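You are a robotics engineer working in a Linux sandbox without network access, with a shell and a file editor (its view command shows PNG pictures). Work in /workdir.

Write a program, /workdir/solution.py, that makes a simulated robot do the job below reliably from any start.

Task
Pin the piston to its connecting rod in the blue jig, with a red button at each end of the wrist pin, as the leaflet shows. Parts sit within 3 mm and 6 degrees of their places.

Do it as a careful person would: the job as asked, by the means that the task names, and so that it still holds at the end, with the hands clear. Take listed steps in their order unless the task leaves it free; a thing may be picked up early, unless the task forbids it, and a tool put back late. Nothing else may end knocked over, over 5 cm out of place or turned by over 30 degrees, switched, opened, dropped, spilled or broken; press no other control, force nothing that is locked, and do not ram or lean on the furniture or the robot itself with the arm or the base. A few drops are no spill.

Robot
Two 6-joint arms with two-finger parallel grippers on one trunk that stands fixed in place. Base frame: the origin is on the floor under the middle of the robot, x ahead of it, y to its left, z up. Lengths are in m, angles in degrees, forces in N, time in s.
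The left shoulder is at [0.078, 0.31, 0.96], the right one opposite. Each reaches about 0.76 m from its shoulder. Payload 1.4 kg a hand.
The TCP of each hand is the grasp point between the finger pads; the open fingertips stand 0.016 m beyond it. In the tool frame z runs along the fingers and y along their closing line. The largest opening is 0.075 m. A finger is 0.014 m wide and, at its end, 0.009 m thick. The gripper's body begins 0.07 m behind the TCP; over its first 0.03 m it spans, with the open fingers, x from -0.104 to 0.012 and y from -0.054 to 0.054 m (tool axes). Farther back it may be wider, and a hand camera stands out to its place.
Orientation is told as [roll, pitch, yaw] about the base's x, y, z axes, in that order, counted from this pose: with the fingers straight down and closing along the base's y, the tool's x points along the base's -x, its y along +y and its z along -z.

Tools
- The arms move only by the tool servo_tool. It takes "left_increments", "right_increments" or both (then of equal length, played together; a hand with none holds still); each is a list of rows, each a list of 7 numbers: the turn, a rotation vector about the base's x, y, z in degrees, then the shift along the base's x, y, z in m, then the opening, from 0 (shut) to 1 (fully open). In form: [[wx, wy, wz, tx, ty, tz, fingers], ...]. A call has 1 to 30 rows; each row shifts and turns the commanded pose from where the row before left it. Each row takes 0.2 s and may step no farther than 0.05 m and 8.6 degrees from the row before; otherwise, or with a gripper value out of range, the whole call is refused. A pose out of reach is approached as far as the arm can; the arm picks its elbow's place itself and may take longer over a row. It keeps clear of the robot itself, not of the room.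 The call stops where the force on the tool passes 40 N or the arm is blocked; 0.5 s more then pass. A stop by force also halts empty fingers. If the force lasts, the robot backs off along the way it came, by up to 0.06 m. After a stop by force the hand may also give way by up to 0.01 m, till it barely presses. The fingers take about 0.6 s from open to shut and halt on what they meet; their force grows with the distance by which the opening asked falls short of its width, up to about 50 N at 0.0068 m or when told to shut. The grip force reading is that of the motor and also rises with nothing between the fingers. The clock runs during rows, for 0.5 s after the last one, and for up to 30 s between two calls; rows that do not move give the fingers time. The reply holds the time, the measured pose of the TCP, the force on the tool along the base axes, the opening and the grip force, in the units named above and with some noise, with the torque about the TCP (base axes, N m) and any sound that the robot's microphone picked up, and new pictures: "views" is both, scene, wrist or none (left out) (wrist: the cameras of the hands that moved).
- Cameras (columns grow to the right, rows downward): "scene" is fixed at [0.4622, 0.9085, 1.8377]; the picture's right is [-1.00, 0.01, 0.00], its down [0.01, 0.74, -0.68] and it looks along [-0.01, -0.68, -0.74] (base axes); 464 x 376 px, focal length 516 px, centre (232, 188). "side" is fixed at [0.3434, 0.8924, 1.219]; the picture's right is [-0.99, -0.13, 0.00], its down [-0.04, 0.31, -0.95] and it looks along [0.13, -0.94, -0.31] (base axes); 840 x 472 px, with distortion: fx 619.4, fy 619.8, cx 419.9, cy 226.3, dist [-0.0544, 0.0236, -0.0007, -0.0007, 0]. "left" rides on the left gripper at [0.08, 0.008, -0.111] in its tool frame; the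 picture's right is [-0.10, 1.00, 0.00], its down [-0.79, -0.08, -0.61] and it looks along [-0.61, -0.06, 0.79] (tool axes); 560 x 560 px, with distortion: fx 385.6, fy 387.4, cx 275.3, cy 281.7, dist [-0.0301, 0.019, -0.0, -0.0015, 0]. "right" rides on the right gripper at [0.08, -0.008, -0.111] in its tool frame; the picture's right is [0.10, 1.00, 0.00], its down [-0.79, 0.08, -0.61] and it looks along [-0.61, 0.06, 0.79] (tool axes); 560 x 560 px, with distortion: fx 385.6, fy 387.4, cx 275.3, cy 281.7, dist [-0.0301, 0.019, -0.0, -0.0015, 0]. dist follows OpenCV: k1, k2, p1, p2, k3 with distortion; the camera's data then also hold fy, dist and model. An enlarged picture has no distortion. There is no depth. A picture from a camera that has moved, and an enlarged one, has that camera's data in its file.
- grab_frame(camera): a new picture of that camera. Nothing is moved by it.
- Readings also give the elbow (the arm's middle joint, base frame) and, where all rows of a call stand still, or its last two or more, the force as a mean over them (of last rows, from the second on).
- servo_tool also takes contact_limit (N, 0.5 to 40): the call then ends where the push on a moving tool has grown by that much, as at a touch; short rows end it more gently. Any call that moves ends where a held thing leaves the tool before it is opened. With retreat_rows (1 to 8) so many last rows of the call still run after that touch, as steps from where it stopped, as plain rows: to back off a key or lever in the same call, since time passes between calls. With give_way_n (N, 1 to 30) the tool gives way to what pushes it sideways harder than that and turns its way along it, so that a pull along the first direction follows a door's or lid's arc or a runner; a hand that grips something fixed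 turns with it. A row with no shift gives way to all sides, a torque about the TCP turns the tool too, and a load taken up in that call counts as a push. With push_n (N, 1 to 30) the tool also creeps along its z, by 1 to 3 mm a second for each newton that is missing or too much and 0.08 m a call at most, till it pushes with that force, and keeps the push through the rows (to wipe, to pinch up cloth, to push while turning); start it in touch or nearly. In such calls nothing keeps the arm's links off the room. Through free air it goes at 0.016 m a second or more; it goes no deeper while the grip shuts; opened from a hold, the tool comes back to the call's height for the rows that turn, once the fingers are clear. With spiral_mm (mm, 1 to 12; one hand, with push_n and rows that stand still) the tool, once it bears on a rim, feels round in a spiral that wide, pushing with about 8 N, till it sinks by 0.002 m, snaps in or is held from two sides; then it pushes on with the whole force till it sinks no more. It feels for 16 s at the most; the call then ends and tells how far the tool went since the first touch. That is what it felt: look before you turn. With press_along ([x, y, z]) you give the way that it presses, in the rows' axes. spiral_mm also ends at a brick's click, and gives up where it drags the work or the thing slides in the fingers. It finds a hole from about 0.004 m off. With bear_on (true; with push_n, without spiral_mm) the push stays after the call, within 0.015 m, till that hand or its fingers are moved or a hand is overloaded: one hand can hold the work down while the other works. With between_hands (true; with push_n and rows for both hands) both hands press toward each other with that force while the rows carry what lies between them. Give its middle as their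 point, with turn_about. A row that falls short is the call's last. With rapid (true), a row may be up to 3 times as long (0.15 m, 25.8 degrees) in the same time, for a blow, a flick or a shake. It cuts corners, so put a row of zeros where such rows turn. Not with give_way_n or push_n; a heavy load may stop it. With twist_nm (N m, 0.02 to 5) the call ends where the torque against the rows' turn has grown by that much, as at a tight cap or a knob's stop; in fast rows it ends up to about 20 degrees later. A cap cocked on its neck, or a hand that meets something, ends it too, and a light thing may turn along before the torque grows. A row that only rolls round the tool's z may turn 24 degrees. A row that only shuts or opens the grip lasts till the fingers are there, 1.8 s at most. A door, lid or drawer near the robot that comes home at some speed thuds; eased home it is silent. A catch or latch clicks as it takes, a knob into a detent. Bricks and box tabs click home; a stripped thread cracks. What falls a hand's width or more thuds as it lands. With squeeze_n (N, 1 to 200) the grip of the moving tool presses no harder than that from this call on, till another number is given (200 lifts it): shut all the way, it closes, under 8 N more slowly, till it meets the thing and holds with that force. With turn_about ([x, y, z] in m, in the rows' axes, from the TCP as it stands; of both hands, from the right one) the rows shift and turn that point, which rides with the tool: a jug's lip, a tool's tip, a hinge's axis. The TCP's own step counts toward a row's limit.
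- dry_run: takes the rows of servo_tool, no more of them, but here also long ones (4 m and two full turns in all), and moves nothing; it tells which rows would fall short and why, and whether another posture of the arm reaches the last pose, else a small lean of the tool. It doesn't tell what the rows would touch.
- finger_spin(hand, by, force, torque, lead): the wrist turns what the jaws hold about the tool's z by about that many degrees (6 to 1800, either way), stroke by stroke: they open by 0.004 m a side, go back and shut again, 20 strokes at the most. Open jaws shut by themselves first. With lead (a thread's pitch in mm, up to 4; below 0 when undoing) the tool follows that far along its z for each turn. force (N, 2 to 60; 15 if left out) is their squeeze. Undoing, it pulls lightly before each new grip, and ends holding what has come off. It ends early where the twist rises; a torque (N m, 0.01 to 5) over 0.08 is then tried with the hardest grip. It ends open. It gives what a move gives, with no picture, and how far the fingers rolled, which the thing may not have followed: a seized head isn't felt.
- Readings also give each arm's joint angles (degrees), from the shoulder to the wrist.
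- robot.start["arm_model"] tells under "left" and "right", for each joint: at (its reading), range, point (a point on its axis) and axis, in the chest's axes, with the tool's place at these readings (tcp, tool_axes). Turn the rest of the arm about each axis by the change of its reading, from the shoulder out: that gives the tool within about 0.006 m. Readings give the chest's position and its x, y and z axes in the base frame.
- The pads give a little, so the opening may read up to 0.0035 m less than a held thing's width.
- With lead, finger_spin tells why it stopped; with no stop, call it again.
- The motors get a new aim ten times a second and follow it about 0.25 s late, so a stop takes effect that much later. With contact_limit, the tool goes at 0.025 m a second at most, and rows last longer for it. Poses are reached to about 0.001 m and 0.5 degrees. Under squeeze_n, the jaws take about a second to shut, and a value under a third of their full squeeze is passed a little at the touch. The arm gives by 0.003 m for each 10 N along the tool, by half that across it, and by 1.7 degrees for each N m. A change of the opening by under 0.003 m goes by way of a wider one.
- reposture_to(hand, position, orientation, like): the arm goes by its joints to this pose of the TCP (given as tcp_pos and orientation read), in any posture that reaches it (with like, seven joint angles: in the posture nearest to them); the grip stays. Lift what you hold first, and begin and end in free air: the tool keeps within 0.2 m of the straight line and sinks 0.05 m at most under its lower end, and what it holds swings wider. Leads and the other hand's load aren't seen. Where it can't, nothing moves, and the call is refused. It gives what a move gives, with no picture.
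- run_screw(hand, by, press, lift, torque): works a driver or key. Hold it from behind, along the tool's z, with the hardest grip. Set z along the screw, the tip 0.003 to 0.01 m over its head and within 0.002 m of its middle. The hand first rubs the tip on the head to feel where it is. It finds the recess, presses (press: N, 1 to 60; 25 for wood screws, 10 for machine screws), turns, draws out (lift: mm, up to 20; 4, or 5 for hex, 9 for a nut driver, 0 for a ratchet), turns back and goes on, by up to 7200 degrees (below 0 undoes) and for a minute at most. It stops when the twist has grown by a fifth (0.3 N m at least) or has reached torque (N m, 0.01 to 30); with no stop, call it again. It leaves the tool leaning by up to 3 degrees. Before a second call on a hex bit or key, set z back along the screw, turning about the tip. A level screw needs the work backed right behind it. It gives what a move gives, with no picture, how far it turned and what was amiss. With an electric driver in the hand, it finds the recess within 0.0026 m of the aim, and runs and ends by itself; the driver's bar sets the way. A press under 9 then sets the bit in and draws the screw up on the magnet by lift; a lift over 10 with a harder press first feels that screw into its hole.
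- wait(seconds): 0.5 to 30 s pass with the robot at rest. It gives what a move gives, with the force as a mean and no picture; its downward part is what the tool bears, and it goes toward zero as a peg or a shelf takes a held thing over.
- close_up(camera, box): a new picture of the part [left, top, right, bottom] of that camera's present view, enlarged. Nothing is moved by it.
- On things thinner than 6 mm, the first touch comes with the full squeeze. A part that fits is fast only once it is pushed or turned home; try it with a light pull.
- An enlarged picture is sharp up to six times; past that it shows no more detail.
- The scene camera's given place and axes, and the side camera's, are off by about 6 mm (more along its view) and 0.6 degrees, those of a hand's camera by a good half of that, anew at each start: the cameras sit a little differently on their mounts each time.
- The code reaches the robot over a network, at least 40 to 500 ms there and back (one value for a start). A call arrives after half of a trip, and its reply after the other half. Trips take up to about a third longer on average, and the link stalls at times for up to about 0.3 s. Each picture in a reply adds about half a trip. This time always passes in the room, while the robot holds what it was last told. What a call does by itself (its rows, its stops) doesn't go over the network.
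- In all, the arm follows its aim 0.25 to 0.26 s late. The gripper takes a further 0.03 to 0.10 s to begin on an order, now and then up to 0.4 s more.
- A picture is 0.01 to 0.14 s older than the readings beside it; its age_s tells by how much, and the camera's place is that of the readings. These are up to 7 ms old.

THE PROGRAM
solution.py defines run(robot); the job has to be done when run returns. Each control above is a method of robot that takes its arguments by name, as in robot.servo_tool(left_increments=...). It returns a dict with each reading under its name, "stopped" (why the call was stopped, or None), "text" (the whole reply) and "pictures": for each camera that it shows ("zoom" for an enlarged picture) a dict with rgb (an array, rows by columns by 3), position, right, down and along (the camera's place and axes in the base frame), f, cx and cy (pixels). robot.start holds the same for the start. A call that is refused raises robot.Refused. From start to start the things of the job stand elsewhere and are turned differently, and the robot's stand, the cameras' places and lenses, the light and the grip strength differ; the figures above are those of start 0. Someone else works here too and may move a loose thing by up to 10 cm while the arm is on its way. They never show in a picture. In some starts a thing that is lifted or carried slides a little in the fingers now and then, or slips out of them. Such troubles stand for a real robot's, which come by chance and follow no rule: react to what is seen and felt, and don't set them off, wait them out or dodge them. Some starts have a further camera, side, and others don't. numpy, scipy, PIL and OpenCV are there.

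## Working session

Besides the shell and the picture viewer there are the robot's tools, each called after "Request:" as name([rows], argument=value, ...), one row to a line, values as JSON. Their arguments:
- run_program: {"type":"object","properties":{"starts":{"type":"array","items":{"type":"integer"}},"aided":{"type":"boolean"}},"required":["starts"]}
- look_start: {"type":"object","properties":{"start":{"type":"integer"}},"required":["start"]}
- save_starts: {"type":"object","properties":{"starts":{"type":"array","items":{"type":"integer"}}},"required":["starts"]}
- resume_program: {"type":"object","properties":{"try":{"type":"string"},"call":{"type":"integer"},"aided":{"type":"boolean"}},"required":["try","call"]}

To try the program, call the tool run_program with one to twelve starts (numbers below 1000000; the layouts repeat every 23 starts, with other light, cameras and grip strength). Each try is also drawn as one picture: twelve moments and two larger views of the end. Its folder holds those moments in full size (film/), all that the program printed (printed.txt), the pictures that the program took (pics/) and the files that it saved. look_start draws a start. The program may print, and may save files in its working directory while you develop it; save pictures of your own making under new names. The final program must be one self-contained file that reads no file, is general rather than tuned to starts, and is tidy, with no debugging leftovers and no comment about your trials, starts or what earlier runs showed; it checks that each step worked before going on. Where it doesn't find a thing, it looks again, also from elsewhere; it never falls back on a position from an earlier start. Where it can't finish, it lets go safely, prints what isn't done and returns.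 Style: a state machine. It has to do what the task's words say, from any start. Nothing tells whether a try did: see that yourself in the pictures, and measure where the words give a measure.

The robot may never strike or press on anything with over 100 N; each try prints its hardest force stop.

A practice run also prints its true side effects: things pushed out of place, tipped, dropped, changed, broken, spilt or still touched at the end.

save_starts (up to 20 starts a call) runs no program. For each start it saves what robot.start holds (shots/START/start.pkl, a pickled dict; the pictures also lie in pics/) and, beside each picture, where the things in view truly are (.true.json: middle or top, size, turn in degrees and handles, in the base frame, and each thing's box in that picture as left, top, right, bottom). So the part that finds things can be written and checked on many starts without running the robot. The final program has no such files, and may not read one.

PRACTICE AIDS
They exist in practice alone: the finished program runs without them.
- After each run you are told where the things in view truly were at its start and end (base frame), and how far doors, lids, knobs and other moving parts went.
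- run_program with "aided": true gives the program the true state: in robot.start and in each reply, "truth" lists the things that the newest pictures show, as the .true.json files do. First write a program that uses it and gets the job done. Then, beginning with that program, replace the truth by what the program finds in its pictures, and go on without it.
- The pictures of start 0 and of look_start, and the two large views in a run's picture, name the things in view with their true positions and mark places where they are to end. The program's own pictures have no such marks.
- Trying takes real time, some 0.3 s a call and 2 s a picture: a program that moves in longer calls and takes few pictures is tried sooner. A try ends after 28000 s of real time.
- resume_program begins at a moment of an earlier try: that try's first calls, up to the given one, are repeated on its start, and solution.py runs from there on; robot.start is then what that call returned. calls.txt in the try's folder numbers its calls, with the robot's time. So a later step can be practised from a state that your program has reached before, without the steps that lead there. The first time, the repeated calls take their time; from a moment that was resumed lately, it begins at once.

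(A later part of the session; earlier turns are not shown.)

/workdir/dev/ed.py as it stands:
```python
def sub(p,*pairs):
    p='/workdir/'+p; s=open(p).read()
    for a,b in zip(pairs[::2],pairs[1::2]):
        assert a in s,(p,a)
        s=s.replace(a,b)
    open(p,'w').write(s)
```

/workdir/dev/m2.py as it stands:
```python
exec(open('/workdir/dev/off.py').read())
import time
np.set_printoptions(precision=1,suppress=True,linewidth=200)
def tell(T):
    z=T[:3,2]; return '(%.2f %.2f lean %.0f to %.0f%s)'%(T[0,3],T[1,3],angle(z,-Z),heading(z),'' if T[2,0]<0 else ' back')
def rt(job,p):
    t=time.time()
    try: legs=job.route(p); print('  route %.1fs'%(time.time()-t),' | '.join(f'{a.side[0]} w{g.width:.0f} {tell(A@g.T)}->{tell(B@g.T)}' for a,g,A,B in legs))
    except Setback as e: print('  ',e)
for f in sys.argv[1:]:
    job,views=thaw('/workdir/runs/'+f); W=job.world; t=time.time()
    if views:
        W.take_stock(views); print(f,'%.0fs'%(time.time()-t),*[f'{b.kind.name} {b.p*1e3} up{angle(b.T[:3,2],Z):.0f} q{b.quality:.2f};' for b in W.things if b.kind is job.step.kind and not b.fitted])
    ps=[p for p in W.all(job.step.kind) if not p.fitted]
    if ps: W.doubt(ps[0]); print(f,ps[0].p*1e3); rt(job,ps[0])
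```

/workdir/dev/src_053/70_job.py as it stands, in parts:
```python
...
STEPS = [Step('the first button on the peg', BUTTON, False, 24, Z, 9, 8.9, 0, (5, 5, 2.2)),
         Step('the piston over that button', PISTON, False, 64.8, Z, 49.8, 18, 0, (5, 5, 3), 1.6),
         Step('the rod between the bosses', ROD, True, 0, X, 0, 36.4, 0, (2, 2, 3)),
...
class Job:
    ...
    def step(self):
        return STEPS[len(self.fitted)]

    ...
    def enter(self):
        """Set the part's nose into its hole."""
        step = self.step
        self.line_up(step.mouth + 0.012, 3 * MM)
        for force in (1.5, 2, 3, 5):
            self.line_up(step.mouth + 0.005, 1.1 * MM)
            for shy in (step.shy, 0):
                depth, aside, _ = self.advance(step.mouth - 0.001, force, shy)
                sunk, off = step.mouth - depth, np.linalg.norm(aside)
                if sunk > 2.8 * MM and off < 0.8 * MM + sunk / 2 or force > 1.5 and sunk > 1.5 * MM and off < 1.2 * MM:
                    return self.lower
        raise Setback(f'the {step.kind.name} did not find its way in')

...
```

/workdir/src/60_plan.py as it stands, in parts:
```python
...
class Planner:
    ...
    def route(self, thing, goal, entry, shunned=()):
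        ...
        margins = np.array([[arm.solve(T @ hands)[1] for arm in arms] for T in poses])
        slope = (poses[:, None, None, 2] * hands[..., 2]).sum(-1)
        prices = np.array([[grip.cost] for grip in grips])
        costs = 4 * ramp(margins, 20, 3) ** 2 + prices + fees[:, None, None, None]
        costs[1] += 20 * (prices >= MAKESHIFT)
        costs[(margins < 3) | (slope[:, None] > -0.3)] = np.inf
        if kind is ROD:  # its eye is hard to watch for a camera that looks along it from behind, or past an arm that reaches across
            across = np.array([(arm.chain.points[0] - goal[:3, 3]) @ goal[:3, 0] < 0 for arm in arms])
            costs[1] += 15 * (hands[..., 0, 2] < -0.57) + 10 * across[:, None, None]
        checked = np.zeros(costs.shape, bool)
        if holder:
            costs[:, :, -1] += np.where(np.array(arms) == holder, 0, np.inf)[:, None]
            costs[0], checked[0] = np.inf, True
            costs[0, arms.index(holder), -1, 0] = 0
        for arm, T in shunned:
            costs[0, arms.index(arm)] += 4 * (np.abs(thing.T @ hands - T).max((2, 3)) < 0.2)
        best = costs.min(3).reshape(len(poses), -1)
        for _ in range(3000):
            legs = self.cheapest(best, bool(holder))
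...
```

```bash
cd /workdir; export OMP_NUM_THREADS=1; python3 - <<'E'
import sys; sys.path.insert(0,'dev')
from ed import sub
sub('src/60_plan.py',
'''            costs[1] += 15 * (hands[..., 0, 2] < -0.57) + 10 * across[:, None, None]
''','''            costs[1] += 15 * (hands[..., 0, 2] < -0.57) + 10 * across[:, None, None]
            costs[1] += 8 * (slope[1] < -0.97)  # a hand that hangs straight down guides it least steadily
''')
sub('src/70_job.py',"64.8, Z, 49.8, 18, 0, (5, 5, 3), 1.6)","64.8, Z, 49.8, 18, 0, (5, 5, 3), 1.2)",
"            for shy in (step.shy, 0):\n","            for shy in (step.shy, -step.shy):\n")
E
dev/mk.sh '{}'; timeout 300 python3 dev/g9.py 111 100 > /tmp/a.txt & timeout 300 python3 dev/g9.py 103 105; wait; cat /tmp/a.txt;  n=$(grep "== fetch.*step 2" runs/054_start318/log.txt | head -1 | sed 's/.*#\([0-9]*\) .*/\1/'); timeout 200 python3 dev/m2.py 054_start318/cp_$n.pkl; grep "route" runs/054_start3*/log.txt | grep " w2[45] " | cut -c1-200 | grep -v w23
```

```text
built 2348 {}
L11 but l23 27>25 m40; pis l38 53>30 m18; rod r25 10h>10h|r25 30>30 m28; pin l23 26>25 m24; but l23 27>25 m30; 
L13 but r23 48>45 m54; pis l38 50>40h|l57 30>30 m27; rod r25 20>20 m23; pin l23 35>35 m31; but l23 30>25 m17; 
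L19 but r23 26>25 m24; pis r38 50>40h m8; rod r25 30>30|r25 20>20 m33; pin l23 35>35 m22; but r23 27>25 m22; 
L 8 but l23 18>15 m16; pis l57 40h>50|l57 20>20 m19; rod r25 30>30 m22; pin l23 25>25 m19; but l23 17>35 m45; 
054_start318/cp_132.pkl [ 294.5 -339.3  741.2]
  route 0.4s r w25 (0.38 -0.34 lean 30 to -0)->(0.35 -0.38 lean 30 to 80) | r w25 (0.35 -0.37 lean 20 to -100)->(0.50 -0.12 lean 20 to 89)
runs/054_start317/log.txt:  route 1.0s r w25 (0.40 -0.08 lean 0 to 48)->(0.42 -0.21 lean 0 to 0 back) | r w50 (0.39 -0.27 lean 35 to 10)->(0.51 -0.03 lean 35 to -0)
runs/054_start317/log.txt:  route 4.2s r w25 (0.40 -0.08 lean 1 to -103 back)->(0.49 -0.38 lean 1 to 140) | r w50 (0.43 -0.43 lean 35 to -10)->(0.51 -0.03 lean 35 to -0)
runs/054_start318/log.txt:  route 0.6s r w25 (0.38 -0.34 lean 30 to -0)->(0.32 -0.24 lean 30 to -60) | r w25 (0.32 -0.25 lean 10 to 120)->(0.50 -0.12 lean 10 to 89)
runs/054_start318/log.txt:  route 1.5s r w25 (0.38 -0.34 lean 29 to -0)->(0.32 -0.24 lean 30 to -59) | r w25 (0.32 -0.25 lean 10 to 120)->(0.50 -0.12 lean 10 to 89)
runs/054_start318/log.txt:  route 1.1s r w25 (0.32 -0.24 lean 10 to 120)->(0.50 -0.12 lean 10 to 89)
runs/054_start318/log.txt:  route 0.9s r w25 (0.32 -0.24 lean 10 to 119)->(0.50 -0.12 lean 10 to 88)
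runs/054_start318/log.txt:  route 1.2s r w25 (0.50 -0.16 lean 15 to 89)->(0.50 -0.12 lean 15 to 90)
runs/054_start319/log.txt:  route 1.3s r w25 (0.48 -0.18 lean 0 to 75 back)->(0.42 -0.12 lean 0 to 0 back) | r w50 (0.36 -0.17 lean 35 to -10)->(0.55 0.03 lean 35 to -0)
runs/054_start319/log.txt:  route 1.2s r w25 (0.48 -0.18 lean 1 to -93)->(0.42 -0.12 lean 0 to 74) | r w50 (0.36 -0.17 lean 35 to -10)->(0.55 0.03 lean 35 to -0)
runs/054_start320/log.txt:  route 0.8s r w25 (0.60 -0.23 lean 30 to -38)->(0.60 -0.32 lean 30 to 20) | r w50 (0.53 -0.30 lean 35 to -70)->(0.57 -0.03 lean 35 to -0)
runs/054_start320/log.txt:  route 3.5s r w25 (0.60 -0.23 lean 31 to -39)->(0.60 -0.32 lean 30 to 19) | r w50 (0.53 -0.30 lean 35 to -70)->(0.57 -0.03 lean 35 to -0)
runs/054_start322/log.txt:  route 0.7s r w25 (0.49 -0.31 lean 0 to -172 back)->(0.43 -0.19 lean 0 to 0 back) | r w50 (0.42 -0.26 lean 30 to 30)->(0.57 -0.12 lean 30 to 1)
runs/054_start322/log.txt:  route 1.2s r w25 (0.49 -0.31 lean 0 to -174 back)->(0.43 -0.19 lean 0 to -51 back) | r w50 (0.42 -0.26 lean 30 to 30)->(0.57 -0.12 lean 30 to 1)
runs/054_start323/log.txt:  route 1.9s r w25 (0.53 -0.24 lean 10 to -39)->(0.42 -0.09 lean 10 to 120) | r w50 (0.41 -0.16 lean 35 to 30)->(0.56 -0.03 lean 35 to -1)
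runs/054_start323/log.txt:  route 2.0s r w25 (0.53 -0.24 lean 11 to -45)->(0.42 -0.09 lean 10 to 118) | r w50 (0.41 -0.16 lean 35 to 30)->(0.56 -0.03 lean 35 to -1)
runs/054_start325/log.txt:  route 3.8s r w25 (0.36 -0.16 lean 1 to -7 back)->(0.42 -0.25 lean 0 to 0 back) | r w50 (0.39 -0.31 lean 35 to 10)->(0.51 -0.07 lean 35 to -0)
runs/054_start325/log.txt:  route 1.6s r w25 (0.36 -0.16 lean 1 to 36)->(0.45 -0.44 lean 0 to -46) | r w50 (0.39 -0.39 lean 35 to -90)->(0.51 -0.07 lean 35 to -0)
```

```bash
cd /workdir; export OMP_NUM_THREADS=1; python3 - <<'E'
import sys; sys.path.insert(0,'dev')
from ed import sub
sub('src/60_plan.py',
'''            costs[1] += 8 * (slope[1] < -0.97)  # a hand that hangs straight down guides it least steadily
''','''            by_the_shank = np.array([[grip.width < 35] for grip in grips])
            costs[1] += by_the_shank * np.where(slope[1] < -0.97, 16, 8)  # this is less steady, most of all from straight above
''')
E
dev/mk.sh '{}'; timeout 500 python3 dev/g9.py 111 100 92 93 95 110 > /tmp/a.txt & timeout 500 python3 dev/g9.py 103 105 112 113 98; wait; cat /tmp/a.txt;  n=$(grep "== fetch.*step 2" runs/054_start318/log.txt | head -1 | sed 's/.*#\([0-9]*\) .*/\1/'); timeout 200 python3 dev/m2.py 054_start318/cp_$n.pkl
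```

```text
built 2349 {}
L11 but l23 27>25 m40; pis l38 53>30 m18; rod r25 10h>10h|r50 40>40 m55; pin l23 26>25 m24; but l23 27>25 m30; 
L13 but r23 48>45 m54; pis l38 50>40h|l57 30>30 m27; rod r25 20>20 m23; pin l23 35>35 m31; but l23 30>25 m17; 
L20 but l23 27>25 m17; pis l57 20>20 m2; rod r25 1h>0h|r50 35>35 m25; pin l23 35>35 m20; but l23 6>35 m26; 
L21 but l23 40>35 m20; pis l57 10h>0h|l57 40>40 m23; rod r25 30>30|r50 35>35 m29; pin l23 46>45 m25; but l23 50>45 m30; 
L 6 but r23 52>55 m49; pis l38 24>30|l57 40>40 m25; rod r50 36>35 m66; pin l23 35>35 m12; but r23 3>0|r23 25h>65 m60; 
L19 but r23 26>25 m24; pis r38 50>40h m8; rod r25 30>30|r25 20>20 m33; pin l23 35>35 m22; but r23 27>25 m22; 
L 8 but l23 18>15 m16; pis l57 40h>50|l57 20>20 m19; rod r25 30>30 m22; pin l23 25>25 m19; but l23 17>35 m45; 
L 0 but r23 47>45 m16; pis r57 54>30|r57 50>50 m7; rod r25 0h>0h|r50 30>30 m37; pin l23 45>45 m17; but l23 48>45 m22; 
L 1 but l23 38>35 m24; pis l57 10h>10h|l57 40>40 m27; rod r25 10>10|r50 35>35 m30; pin l23 45>45 m29; but l23 41>35 m14; 
L 3 but l23 24>25 m19; pis l57 45>30h|l57 30>30 m22; rod r25 0>0h|r50 35>35 m60; pin l23 35>35 m24; but l23 34>35 m30; 
L18 but l23 27>25 m25; pis l57 20>30 m30; rod r25 0>0h|r50 35>35 m50; pin l23 34>35 m30; but l23 23>25 m16; 
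054_start318/cp_132.pkl [ 294.5 -339.3  741.2]
  route 0.9s r w25 (0.38 -0.34 lean 30 to -0)->(0.35 -0.38 lean 30 to 80) | r w25 (0.35 -0.37 lean 20 to -100)->(0.50 -0.12 lean 20 to 89)
```

```bash
cd /workdir; for f in runs/0[45]*_start*/log.txt; do n=$(echo $f | sed 's/.*start\([0-9]*\).*/\1/'); if [ $((n%23)) = 16 -o $((n%23)) = 18 ]; then echo $f L$((n%23)); grep -m2 "stock" $f | grep -o "cradle[^;]*;\|piston[^;]*;" | tr '\n' ' '; echo; fi; done; grep route runs/054_start315/log.txt | cut -c1-200; grep -c . /dev/null; echo; for f in runs/05[0-4]*_start*/log.txt; do grep -m1 stock $f | grep -q cradle || echo no cradle $f;  grep -m1 stock $f | grep -q strip || echo no strip $f; done
```

```text
runs/044_start223/log.txt L16
piston [453.5 191.3 789.1] up1; 
runs/044_start225/log.txt L18
piston [431.1 210.  788.3] up170; cradle [410.4 247.5 729.9] up0; 
runs/047_start246/log.txt L16
piston [452.7 192.2 789. ] up1; piston [451.7 183.7 789.9] up2; 
runs/047_start248/log.txt L18
piston [431.8 210.6 788.6] up170; cradle [411.2 248.2 729.8] up0; cradle [410.9 248.3 729.8] up0; piston [432.7 213.5 789.5] up169; 
runs/054_start315/log.txt L16
piston [452.6 191.  788.9] up1; 
runs/054_start317/log.txt L18
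piston [431.8 210.6 788.5] up170; cradle [411.1 248.1 729.8] up0; 
  route 5.7s l w23 (0.43 -0.16 lean 39 to -23)->(0.60 0.06 lean 35 to -16)
  route 5.7s l w22 (0.44 -0.16 lean 36 to -25)->(0.60 0.06 lean 35 to -16)
  route 3.3s l w57 (0.45 0.20 lean 40 to -1)->(0.60 0.07 lean 40 to -1)
  route 3.1s l w57 (0.45 0.20 lean 40 to -0)->(0.60 0.07 lean 40 to -1)
  route 1.4s r w50 (0.54 -0.39 lean 31 to 64)->(0.55 -0.09 lean 30 to -1)
  route 0.4s r w52 (0.54 -0.39 lean 30 to 63)->(0.55 -0.09 lean 30 to -2)
  route 2.9s l w23 (0.47 0.05 lean 45 to -102)->(0.60 0.07 lean 45 to -31)
  route 1.9s l w22 (0.47 0.05 lean 44 to -102)->(0.59 0.07 lean 48 to -57)
  route 4.2s l w23 (0.45 0.15 lean 25 to -81 back)->(0.60 0.07 lean 65 to -76)
  route 4.5s l w21 (0.45 0.15 lean 21 to -76 back)->(0.59 0.08 lean 69 to -61)
0

no cradle runs/054_start315/log.txt
```

```bash
cd /workdir && cat src/70_job.py
```

```text
# ---------------------------------------------------------------- the job

class Step:
    """One picture of the leaflet. Lengths are in mm, from the part's final place back along its way in.

    The part's nose meets its hole at the depth mouth, shy of the jig's back stop, and the fingers open at the depth release."""

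    def __init__(self, text, kind, in_piston, height, way, nose, mouth, release, leeway, shy=0.0):
        self.text, self.kind, self.in_piston, self.way = text, kind, in_piston, way
        self.height, self.nose, self.mouth, self.release, self.shy = np.array([height, nose, mouth, release, shy]) * MM
        self.leeway = np.array(leeway) * MM


STEPS = [Step('the first button on the peg', BUTTON, False, 24, Z, 9, 8.9, 0, (5, 5, 2.2)),
         Step('the piston over that button', PISTON, False, 64.8, Z, 49.8, 18, 0, (5, 5, 3), 1.2),
         Step('the rod between the bosses', ROD, True, 0, X, 0, 36.4, 0, (2, 2, 3)),
         Step('the pin through piston and rod', PIN, True, -0.3, Z, 31.5, 81.6, 42, (5, 5, 21)),
         Step('the second button on the pin', BUTTON, True, 40.2, Z, 9, 18.6, 13.5, (5, 5, 2))]
ON_THE_EYE = 0.043  # the depth at which the pin is held up by a rod that is out of line
PATIENCE = 10  # setbacks that are borne in one step


class Job:
    """A state machine: each state is a method that returns the next one."""

    def __init__(self, robot):
        self.world = World(robot)
        self.planner = Planner(self.world)
        self.fitted, self.part, self.stuck_pin, self.arm = [], None, None, self.world.arms[0]
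        self.leg = self.taken_at = self.left_at = None
        self.shunned, self.lookouts, self.reviewed, self.lost_over_bore = [], [], False, False
        self.surveys = self.searches = self.pushes = self.parkings = self.fumbles = 0
        self.setbacks = [0] * (len(STEPS) + 1)

    def run(self, state):
        while state:
            state = self.attempt(state)

    def attempt(self, state):
        try:
            return state()
        except (Setback, self.world.robot.Refused, ValueError, IndexError, cv2.error) as trouble:  # a fit may come out empty
            print(f'Setback: {trouble}.')
            self.setbacks[len(self.fitted)] += 1
            if state == self.finish or max(self.setbacks) > PATIENCE + 2:
                return self.report
            return self.give_up if max(self.setbacks) >= PATIENCE else self.recover

    @property
    def step(self):
        return STEPS[len(self.fitted)]

    def place(self, step, depth=0.0):
        """Where the step's part belongs, drawn back by depth."""
        T = jig = self.world.jig.T
        if step.in_piston:
            T = nearest(PISTON, jig, self.fitted[1].T)
        return pose(apply(T, step.height * Z), (jig if step.kind is ROD else T)[:3, :3]) @ pose(depth * step.way)

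    def offset(self, step, part):
        """How far the part still has to go, how far its nose is off its way, and its tilt."""
        goal = self.place(step)
        T = inv(goal) @ nearest(step.kind, goal, part.T)
        nose = apply(T, -step.nose * step.way) + step.nose * step.way
        depth = nose @ step.way
        return depth, nose - depth * step.way, np.degrees(np.linalg.norm(rotvec(T[:3, :3])))

    def inserted(self, short=0.003):
        depth, aside, _ = self.offset(self.step, self.part)
        return depth < self.step.mouth + short and np.linalg.norm(aside) < (0.04 if self.part.kind is ROD else 0.01)

    def gauge(self, step, part, views):
        """How far a part that was let go in the bore still has to sink."""
        part.value = self.place(step)
        self.world.correct(views)
        self.world.likeliest(part, [self.place(step, depth) for depth in np.arange(0, step.mouth, 0.0015)], views)
        return self.offset(step, part)[0]

    def capped(self, view, depth):
        """Whether a button fills the top of the bore, and does not stand out of it if it is thought to be flush."""
        top = self.place(STEPS[-1], STEPS[-1].nose)[:3, 3]
        away = heading(top - view.camera.p)
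        face, beyond = top + ring(circle(0.007, 8), 0), top + ring(circle(0.014, 5, span=(away - 25, away + 25)), 0.003)
        fills, stands_out = (view.sample(view.colour('red'), view.project(points)) for points in (face, beyond))
        return fills.mean() > 0.6 and (depth > 0.003 or (view.sees(beyond) & (stands_out < 0.5)).sum() > 3)

    def accept(self):
        self.part.fitted = True
        self.fitted.append(self.part)
        self.parkings, self.pushes, self.shunned, self.lookouts = 0, 0, [], []

    def route(self, part):
        step = self.step
        entry = self.place(step, step.mouth + 0.012)[:3, 3] - self.place(step, step.release)[:3, 3]
        return self.planner.route(part, self.place(step, step.release), entry, self.shunned)

    # ------------------------------------------------------------ moves and looks

    def take_stance(self, arm, spot):
        q = arm.solve(stance(arm, *spot))[0]
        if abs(arm.q - q).max() > 0.05:
            arm.follow(self.planner.way(arm, q)[0] if self.world.ground else [q], opening=FULL_OPENING)

    def go(self, arm, q, opening=None):
        """Take the arm to a joint position through free air, with the other arm out of the way."""
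        other = self.world.other(arm)
        stations, lack = self.planner.way(arm, q)
        if other.held is None and (lack > 0.004 or overlap(self.planner.bulk(arm, q), other.balls(other.q)) < 0.08):
            self.take_stance(other, REST)
            stations, lack = self.planner.way(arm, q)
        if lack > 0.025:
            raise Setback(f'the {arm.side} arm has no free way')
        arm.follow(stations, 30 if arm.held is None else 22, opening)

    def go_to(self, arm, T, opening=None):
        q, margin = arm.solve(T)
        if margin < 0:
            raise Setback(f'the {arm.side} arm cannot reach its aim')
        self.go(arm, q, opening)

    def approach(self, T):
        """Bring the open fingers to T, and shun that grip if something is in their way."""
        arm = self.arm
        self.shunned.append((arm, T))
        arm.nudge(T)
        if arm.touching and arm.hand.p[2] > T[2, 3] + 0.007:
            raise Setback(f'the {arm.side} fingers have landed on something')
        self.shunned.pop()

    def see(self, *views):
        part, before = self.part, self.part.value
        self.world.doubt(part)
        if part in self.world.look(*views):
            raise Setback(f'the {part.kind.name} is not where it was expected')
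        if part.parent and np.linalg.norm(gap(before, nearest(part.kind, before, part.value))[3:]) > np.radians(18):
            raise Setback(f'the {part.kind.name} has turned in the fingers')

    def post(self, arm, busy):
        """Aim a free hand's camera at the place where the part goes in, each time from a new side."""
        step = self.step
        depth, dip = (0.024, 58) if step.kind is ROD else (step.mouth - step.nose, 22)
        points = apply(self.place(step, depth), np.vstack([ring(circle(0.014, 6), z) for z in (0.002, 0.012)]))
        lookout = self.planner.lookout(arm, points, busy, self.lookouts[-2:], dip)
        if lookout is not None:
            self.go(arm, lookout, FULL_OPENING)
            self.lookouts.append(arm.camera.p)

    def post_lookout(self, busy):
        """Have the other hand watch while the working arm goes through its busy positions."""
        self.post(self.world.other(self.arm), busy)
        self.see(*map(self.world.picture, self.world.arms))

    def close_ups(self):
        """Both hands' pictures of the place where the part goes in."""
        step = self.step
        focus, radius = (0.07, 0.13) if step.kind is ROD else (step.mouth - step.nose, 0.085)
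        return [self.world.picture(arm, self.place(step, focus)[:3, 3], radius) for arm in self.world.arms]

    def watch(self):
        self.see(*self.close_ups())
        return self.offset(self.step, self.part)

    def aim(self, depth, shift=0 * X):
        """The hand's pose that has the part at this depth, on its way or at a shift from it."""
        return nearest(self.part.kind, self.part.T, self.place(self.step, depth) @ pose(shift)) @ inv(self.part.value)

    def advance(self, depth, force=0.0, shy=0.0):
        """Bring the part to a depth, and press it on with a force if it is held up there."""
        step, part = self.step, self.part
        way = self.place(step)[:3, :3] @ step.way
        self.arm.nudge(self.aim(depth, shy * X), -force * way, apply(inv(self.arm.hand.T), part.p - step.nose * way))
        return self.watch()

    def line_up(self, depth, tolerance, lift=0.0):
        """Hold the part freely at a depth, on its way or lifted from it."""
        step = self.step
        shift = step.shy * X + lift * Z
        for _ in range(5):
            self.arm.nudge(self.aim(depth, shift))
            reached, aside, tilt = self.watch()
            if np.linalg.norm(aside - shift + (reached - depth) * (step.way == X)) < tolerance and tilt < 1.5:
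                break

    def back_off(self, arm, distance=HOVER):
        joints, margins = arm.solve(np.array([backed(arm.hand.T, d * distance) for d in (0.4, 1)]))
        arm.follow(joints[margins > 0] if (margins > 0).any() else [arm.q], 12)

    def rest_part(self):
        """Leave the part's weight to what lies under it."""
        self.arm.bearing = False
        self.arm.set_fingers(0)

    def let_go(self):
        arm, part = self.arm, self.part
        self.rest_part()
        T, self.left_at, self.reviewed = part.T, arm.hand.T, False
        arm.set_fingers(min(round(arm.width) + 12, FULL_OPENING))
        arm.held = None
        self.world.set_down(part, T, spread(2, 3))
        self.back_off(arm)

    # ------------------------------------------------------------ states

    def survey(self):
        """Look over the table with both hands' cameras."""
        world, views = self.world, []
        for arm in sorted(world.arms, key=lambda arm: arm is not self.arm):
            self.take_stance(arm, REST)
        for arm in world.arms:
            for spot in SURVEYS[self.surveys % len(SURVEYS)]:
                self.take_stance(arm, spot)
                views.append(world.snapshot(arm))
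            self.take_stance(arm, REST)
        self.surveys += 1
        world.take_stock(views)
        complete = sum(thing.kind.weight > 0 for thing in world.things) == len(STEPS)
        return self.choose if complete or self.surveys > 1 else self.survey

    def choose(self):
        if len(self.fitted) == len(STEPS):
            return self.finish
        parts = [part for part in self.world.all(self.step.kind) if not part.fitted]
        in_the_way = [part for part in parts if self.world.jig.distance(part.p[None])[0] < 0.025]
        self.part = max(in_the_way or parts, key=lambda part: abs(part.T[2, 2]), default=None)
        self.searches += 1
        if self.part is None:
            raise Setback(f'no {self.step.kind.name} was found')
        return self.fetch

    def presume(self):
        """Take a pin that was lost over the bore to lie in it. No camera sees that deep, but the last button only stays up on a pin."""
        print('The pin was lost over the bore and lies nowhere else: it is taken to have fallen in.')
        self.part, self.lost_over_bore = self.world.add(PIN, self.place(self.step)), False
        return self.review

    def fetch(self):
        world, part = self.world, self.part
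        world.doubt(part)
        part.missing = True  # a part that no route leads from is searched for anew
        arm, grip, planned, _ = self.route(part)[0]
        self.arm, self.searches, part.missing = arm, 0, False
        self.go_to(arm, backed(planned @ grip.T, HOVER), grip.opening)
        for distance in (0.018, 0, 0, 0, 0):
            self.see(world.picture(arm))
            seen = nearest(part.kind, planned, part.T)
            change, miss = gap(planned, seen), gap(arm.hand.T, seen @ grip.T)
            if np.linalg.norm(change[:3]) > 0.02 or np.linalg.norm(change[3:]) > 0.25:
                raise Setback(f'the {part.kind.name} has moved')
            if (abs(miss[:3] @ arm.hand.T[:3, :3]) < np.array([1.5, 2.5, 1.5]) * MM).all():
                break
            self.approach(backed(seen @ grip.T, distance))
        arm.set_fingers(0)
        if abs(arm.width + 1.5 - grip.width) > 5:
            self.shunned.append((arm, planned @ grip.T))
            arm.set_fingers(grip.opening)
            raise Setback(f'the fingers missed the {part.kind.name}')
        self.taken_at, self.fumbles, self.pushes, self.lost_over_bore = arm.hand.T, 0, 0, False
        world.take(arm, part, seen, grip)
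        if part.kind is ROD and self.inserted():
            self.post_lookout([arm.q])
            return self.coax if self.stuck_pin else self.centre
        arm.follow([arm.solve(moved(arm.hand.T, d * Z))[0] for d in (0.02, HOVER)], 10)
        return self.carry

    def carry(self):
        self.see(self.world.picture(self.arm))
        legs = self.route(self.part)
        self.leg = legs[0]
        return self.park if len(legs) > 1 else self.present

    def park(self):
        """Put the part down on the table so as to take it anew."""
        arm, part, T = self.arm, self.part, self.leg[3]
        self.go_to(arm, moved(T, HOVER * Z) @ inv(part.value))
        for height in (0.015, 0.002):
            self.see(self.world.picture(arm))
            arm.nudge(moved(nearest(part.kind, part.T, T), height * Z) @ inv(part.value))
        arm.bearing = False
        arm.press(-2 * Z)
        self.let_go()
        self.parkings += 1
        if self.parkings > 4:
            raise Setback(f'the {part.kind.name} has to be put down again and again')
        self.see(self.world.picture(arm))
        return self.fetch

    def present(self):
        """Bring the part before its place, under the eye of the other arm."""
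        arm, part, step = self.arm, self.part, self.step
        twin = inv(self.place(step, step.release)) @ self.leg[3]
        hands = [self.place(step, depth) @ twin @ inv(part.value) for depth in (step.mouth + 0.016, step.release)]
        hands.insert(0, moved(hands[0], 0.025 * Z))
        busy = list(arm.solve(np.array(hands))[0])
        self.go(arm, busy[0])
        self.post_lookout(busy)
        self.watch()
        return self.slide if step.kind is ROD else self.enter

    def enter(self):
        """Set the part's nose into its hole."""
        step = self.step
        self.line_up(step.mouth + 0.012, 3 * MM)
        for force in (1.5, 2, 3, 5):
            self.line_up(step.mouth + 0.005, 1.1 * MM)
            for shy in (step.shy, -step.shy):
                depth, aside, _ = self.advance(step.mouth - 0.001, force, shy)
                sunk, off = step.mouth - depth, np.linalg.norm(aside)
                if sunk > 2.8 * MM and off < 0.8 * MM + sunk / 2 or force > 1.5 and sunk > 1.5 * MM and off < 1.2 * MM:
                    return self.lower
        raise Setback(f'the {step.kind.name} did not find its way in')

    def lower(self):
        step, force = self.step, 0.0
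        depth = self.offset(step, self.part)[0]
        while depth > step.release + (0.003 if step.release else 0.0015):
            last, aim = depth, max(depth - 0.016, step.release)
            depth = self.advance(aim, force + (aim == step.release))[0]
            force += 2 * (last - depth < 0.003)
            if force > 8:
                if step.release and depth < step.mouth - (step.mouth - step.release) / 3:
                    break
                raise Setback(f'the {step.kind.name} is stuck')
        self.let_go()
        return self.check

    def slide(self):
        """Bring the rod down between the platform's rails, and its eye in between the bosses."""
        mouth, lift = self.step.mouth, 0.0
        for _ in range(4):
            self.line_up(mouth + 0.012, 2.5 * MM, 0.009)
            self.line_up(mouth + 0.005, 1.1 * MM, lift)
            self.arm.nudge(self.aim(mouth - 0.01, lift * Z))
            depth, aside, _ = self.watch()
            if depth < mouth - 0.005:
                self.line_up(0.012, 3 * MM)
                return self.centre
            lift = np.clip(lift - aside[2], -2 * MM, 2 * MM)
            self.arm.nudge(self.aim(mouth + 0.012), 0 * Z)
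        raise Setback('the rod did not find its way in')

    def centre(self):
        """Lay the rod down with its eye in line with the piston's bore."""
        for _ in range(4):
            self.arm.bearing = True
            self.line_up(0, 1.1 * MM)
            self.rest_part()
            depth, aside, _ = self.watch()
            if np.hypot(depth, aside[1]) < 1.2 * MM:
                break
        self.let_go()
        return self.check

    def coax(self):
        """Move the rod about under the pin that stands on it, till the pin drops through its eye."""
        for shift in np.vstack([(0, 0), circle(1.8, 6), circle(3.4, 9)]) * MM:
            self.arm.nudge(moved(self.aim(0), [*shift, 0]), 0 * Z)
            if self.gauge(STEPS[3], self.stuck_pin, self.close_ups()) < ON_THE_EYE - 0.008:
                break
        self.let_go()
        self.accept()
        self.part, self.stuck_pin = self.stuck_pin, None
        return self.check

    def check(self):
        step, part, views = self.step, self.part, self.close_ups()
        if step.release:
            self.gauge(step, part, views)
        self.world.doubt(part)
        lost = part in self.world.look(*views) and not step.release
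        depth, aside, tilt = self.offset(step, part)
        leeway = step.leeway * (1 + 0.25 * self.setbacks[len(self.fitted)] * (step.kind is ROD))
        absent = step is STEPS[-1] and not any(self.capped(view, depth) for view in views)
        sits = not (lost or absent) and (abs(aside + depth * step.way) < leeway).all() and tilt < 5
        if not (sits or self.reviewed) and (self.pushes or absent or not step.release):
            return self.review
        if part.kind is PIN and self.pushes > 1 and abs(depth - ON_THE_EYE) < 0.007:
            self.stuck_pin, part.fitted = part, True
            self.fitted.pop().fitted = False
            raise Setback('the pin stands on the rod')
        if absent:
            self.world.forget(part)
            raise Setback('no button sits in the top of the bore')
        if step.release and self.pushes < (3 if not sits else step is STEPS[-1]):
            return self.push
        if sits:
            self.accept()
            return self.choose
        if step is STEPS[-1] and depth < 0.011:  # too little of it is left to take hold of
            return self.finish
        self.shunned.append((self.arm, self.left_at))
        raise Setback(f'the {part.kind.name} does not sit right')

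    def review(self):
        """Look at a part that seems amiss from another side before doing anything about it."""
        self.reviewed = True
        self.post(self.arm, [self.world.other(self.arm).q])
        self.world.correct([self.world.picture(self.arm)])
        return self.check

    def push(self):
        """Press the part home with the shut fingertips."""
        arm, step, R = self.arm, self.step, self.left_at[:3, :3]
        tip = min(np.array([(6.5, 0, 16), (-9, 0, 16)]) * MM, key=lambda corner: R[2] @ corner)

        def above(height):
            top = self.offset(step, self.part)[0] + step.nose
            return pose(self.place(step, top + height)[:3, 3] - R @ tip, R)

        if self.reviewed:
            self.go_to(arm, above(HOVER))
        self.pushes, self.reviewed = self.pushes + 1, False
        arm.set_fingers(0)
        for height in (0.015, 0.004):
            arm.nudge(above(height))
            self.world.correct(self.close_ups())
        arm.nudge(above(0), -3 * Z, tip)
        arm.press(-(3 + 3 * self.pushes) * Z, tip)
        arm.press((0, 0, 0))
        self.back_off(arm)
        arm.set_fingers(FULL_OPENING / 2)
        return self.check

    def recover(self):
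        """Get the hand into free air and see where the work can go on."""
        arm, part = self.arm, self.part
        if arm.held:
            arm.set_fingers(0)
            if self.stuck_pin or arm.width < 4 and self.inserted(0.06 if self.step is STEPS[-1] else 0.003):
                self.let_go()
                return self.choose if self.stuck_pin else self.check
            if arm.width < 4:
                self.lost_over_bore = part.kind is PIN and self.inserted(0.1)
                arm.held, arm.bearing, self.left_at = None, False, arm.hand.T
                self.world.forget(part)
        if arm.held:
            arm.bearing, self.fumbles = True, self.fumbles + 1
            if self.inserted():
                arm.nudge(self.aim(self.step.mouth + 0.012), 0 * Z)
            self.back_off(arm, 0.02)
            return self.carry if self.fumbles < 3 else self.put_back
        if self.world.ground and self.planner.clearance(arm.balls(arm.q)[:-4]) < 0.025:
            self.back_off(arm, 0.035)
        if part in self.world.things and part.missing:
            self.world.forget(part)
        if self.lost_over_bore and self.searches > 1:
            return self.presume
        return self.choose if part in self.world.things and self.setbacks[len(self.fitted)] % 3 else self.survey

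    def put_back(self):
        """Return the part to where it was taken from, by touch."""
        arm, part = self.arm, self.part
        droop = max(TABLE - apply(self.taken_at @ part.value, part.shape.corners)[:, 2].min(), 0)
        self.go_to(arm, moved(self.taken_at, (HOVER + droop) * Z))
        arm.bearing = False
        arm.nudge(moved(self.taken_at, 0.01 * Z), -3 * Z)
        self.let_go()
        self.shunned.append((arm, self.taken_at))
        self.world.forget(part)
        return self.survey if max(self.setbacks) < PATIENCE else self.finish

    def give_up(self):
        if self.arm.held and (self.arm.width < 4 or self.inserted()):
            self.let_go()
        return self.put_back if self.arm.held else self.finish

    def finish(self):
        """Take both hands clear of the work."""
        for arm in sorted(self.world.arms, key=lambda arm: arm is not self.arm):
            self.take_stance(arm, REST)
        return self.report

    def report(self):
        left = [step.text for step in STEPS[len(self.fitted):]]
        print('Not done: ' + '; '.join(left) + '.' if left else 'The piston is pinned to its rod, with a button at each end.')


def run(robot):
    job = Job(robot)
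    job.run(job.survey)
```

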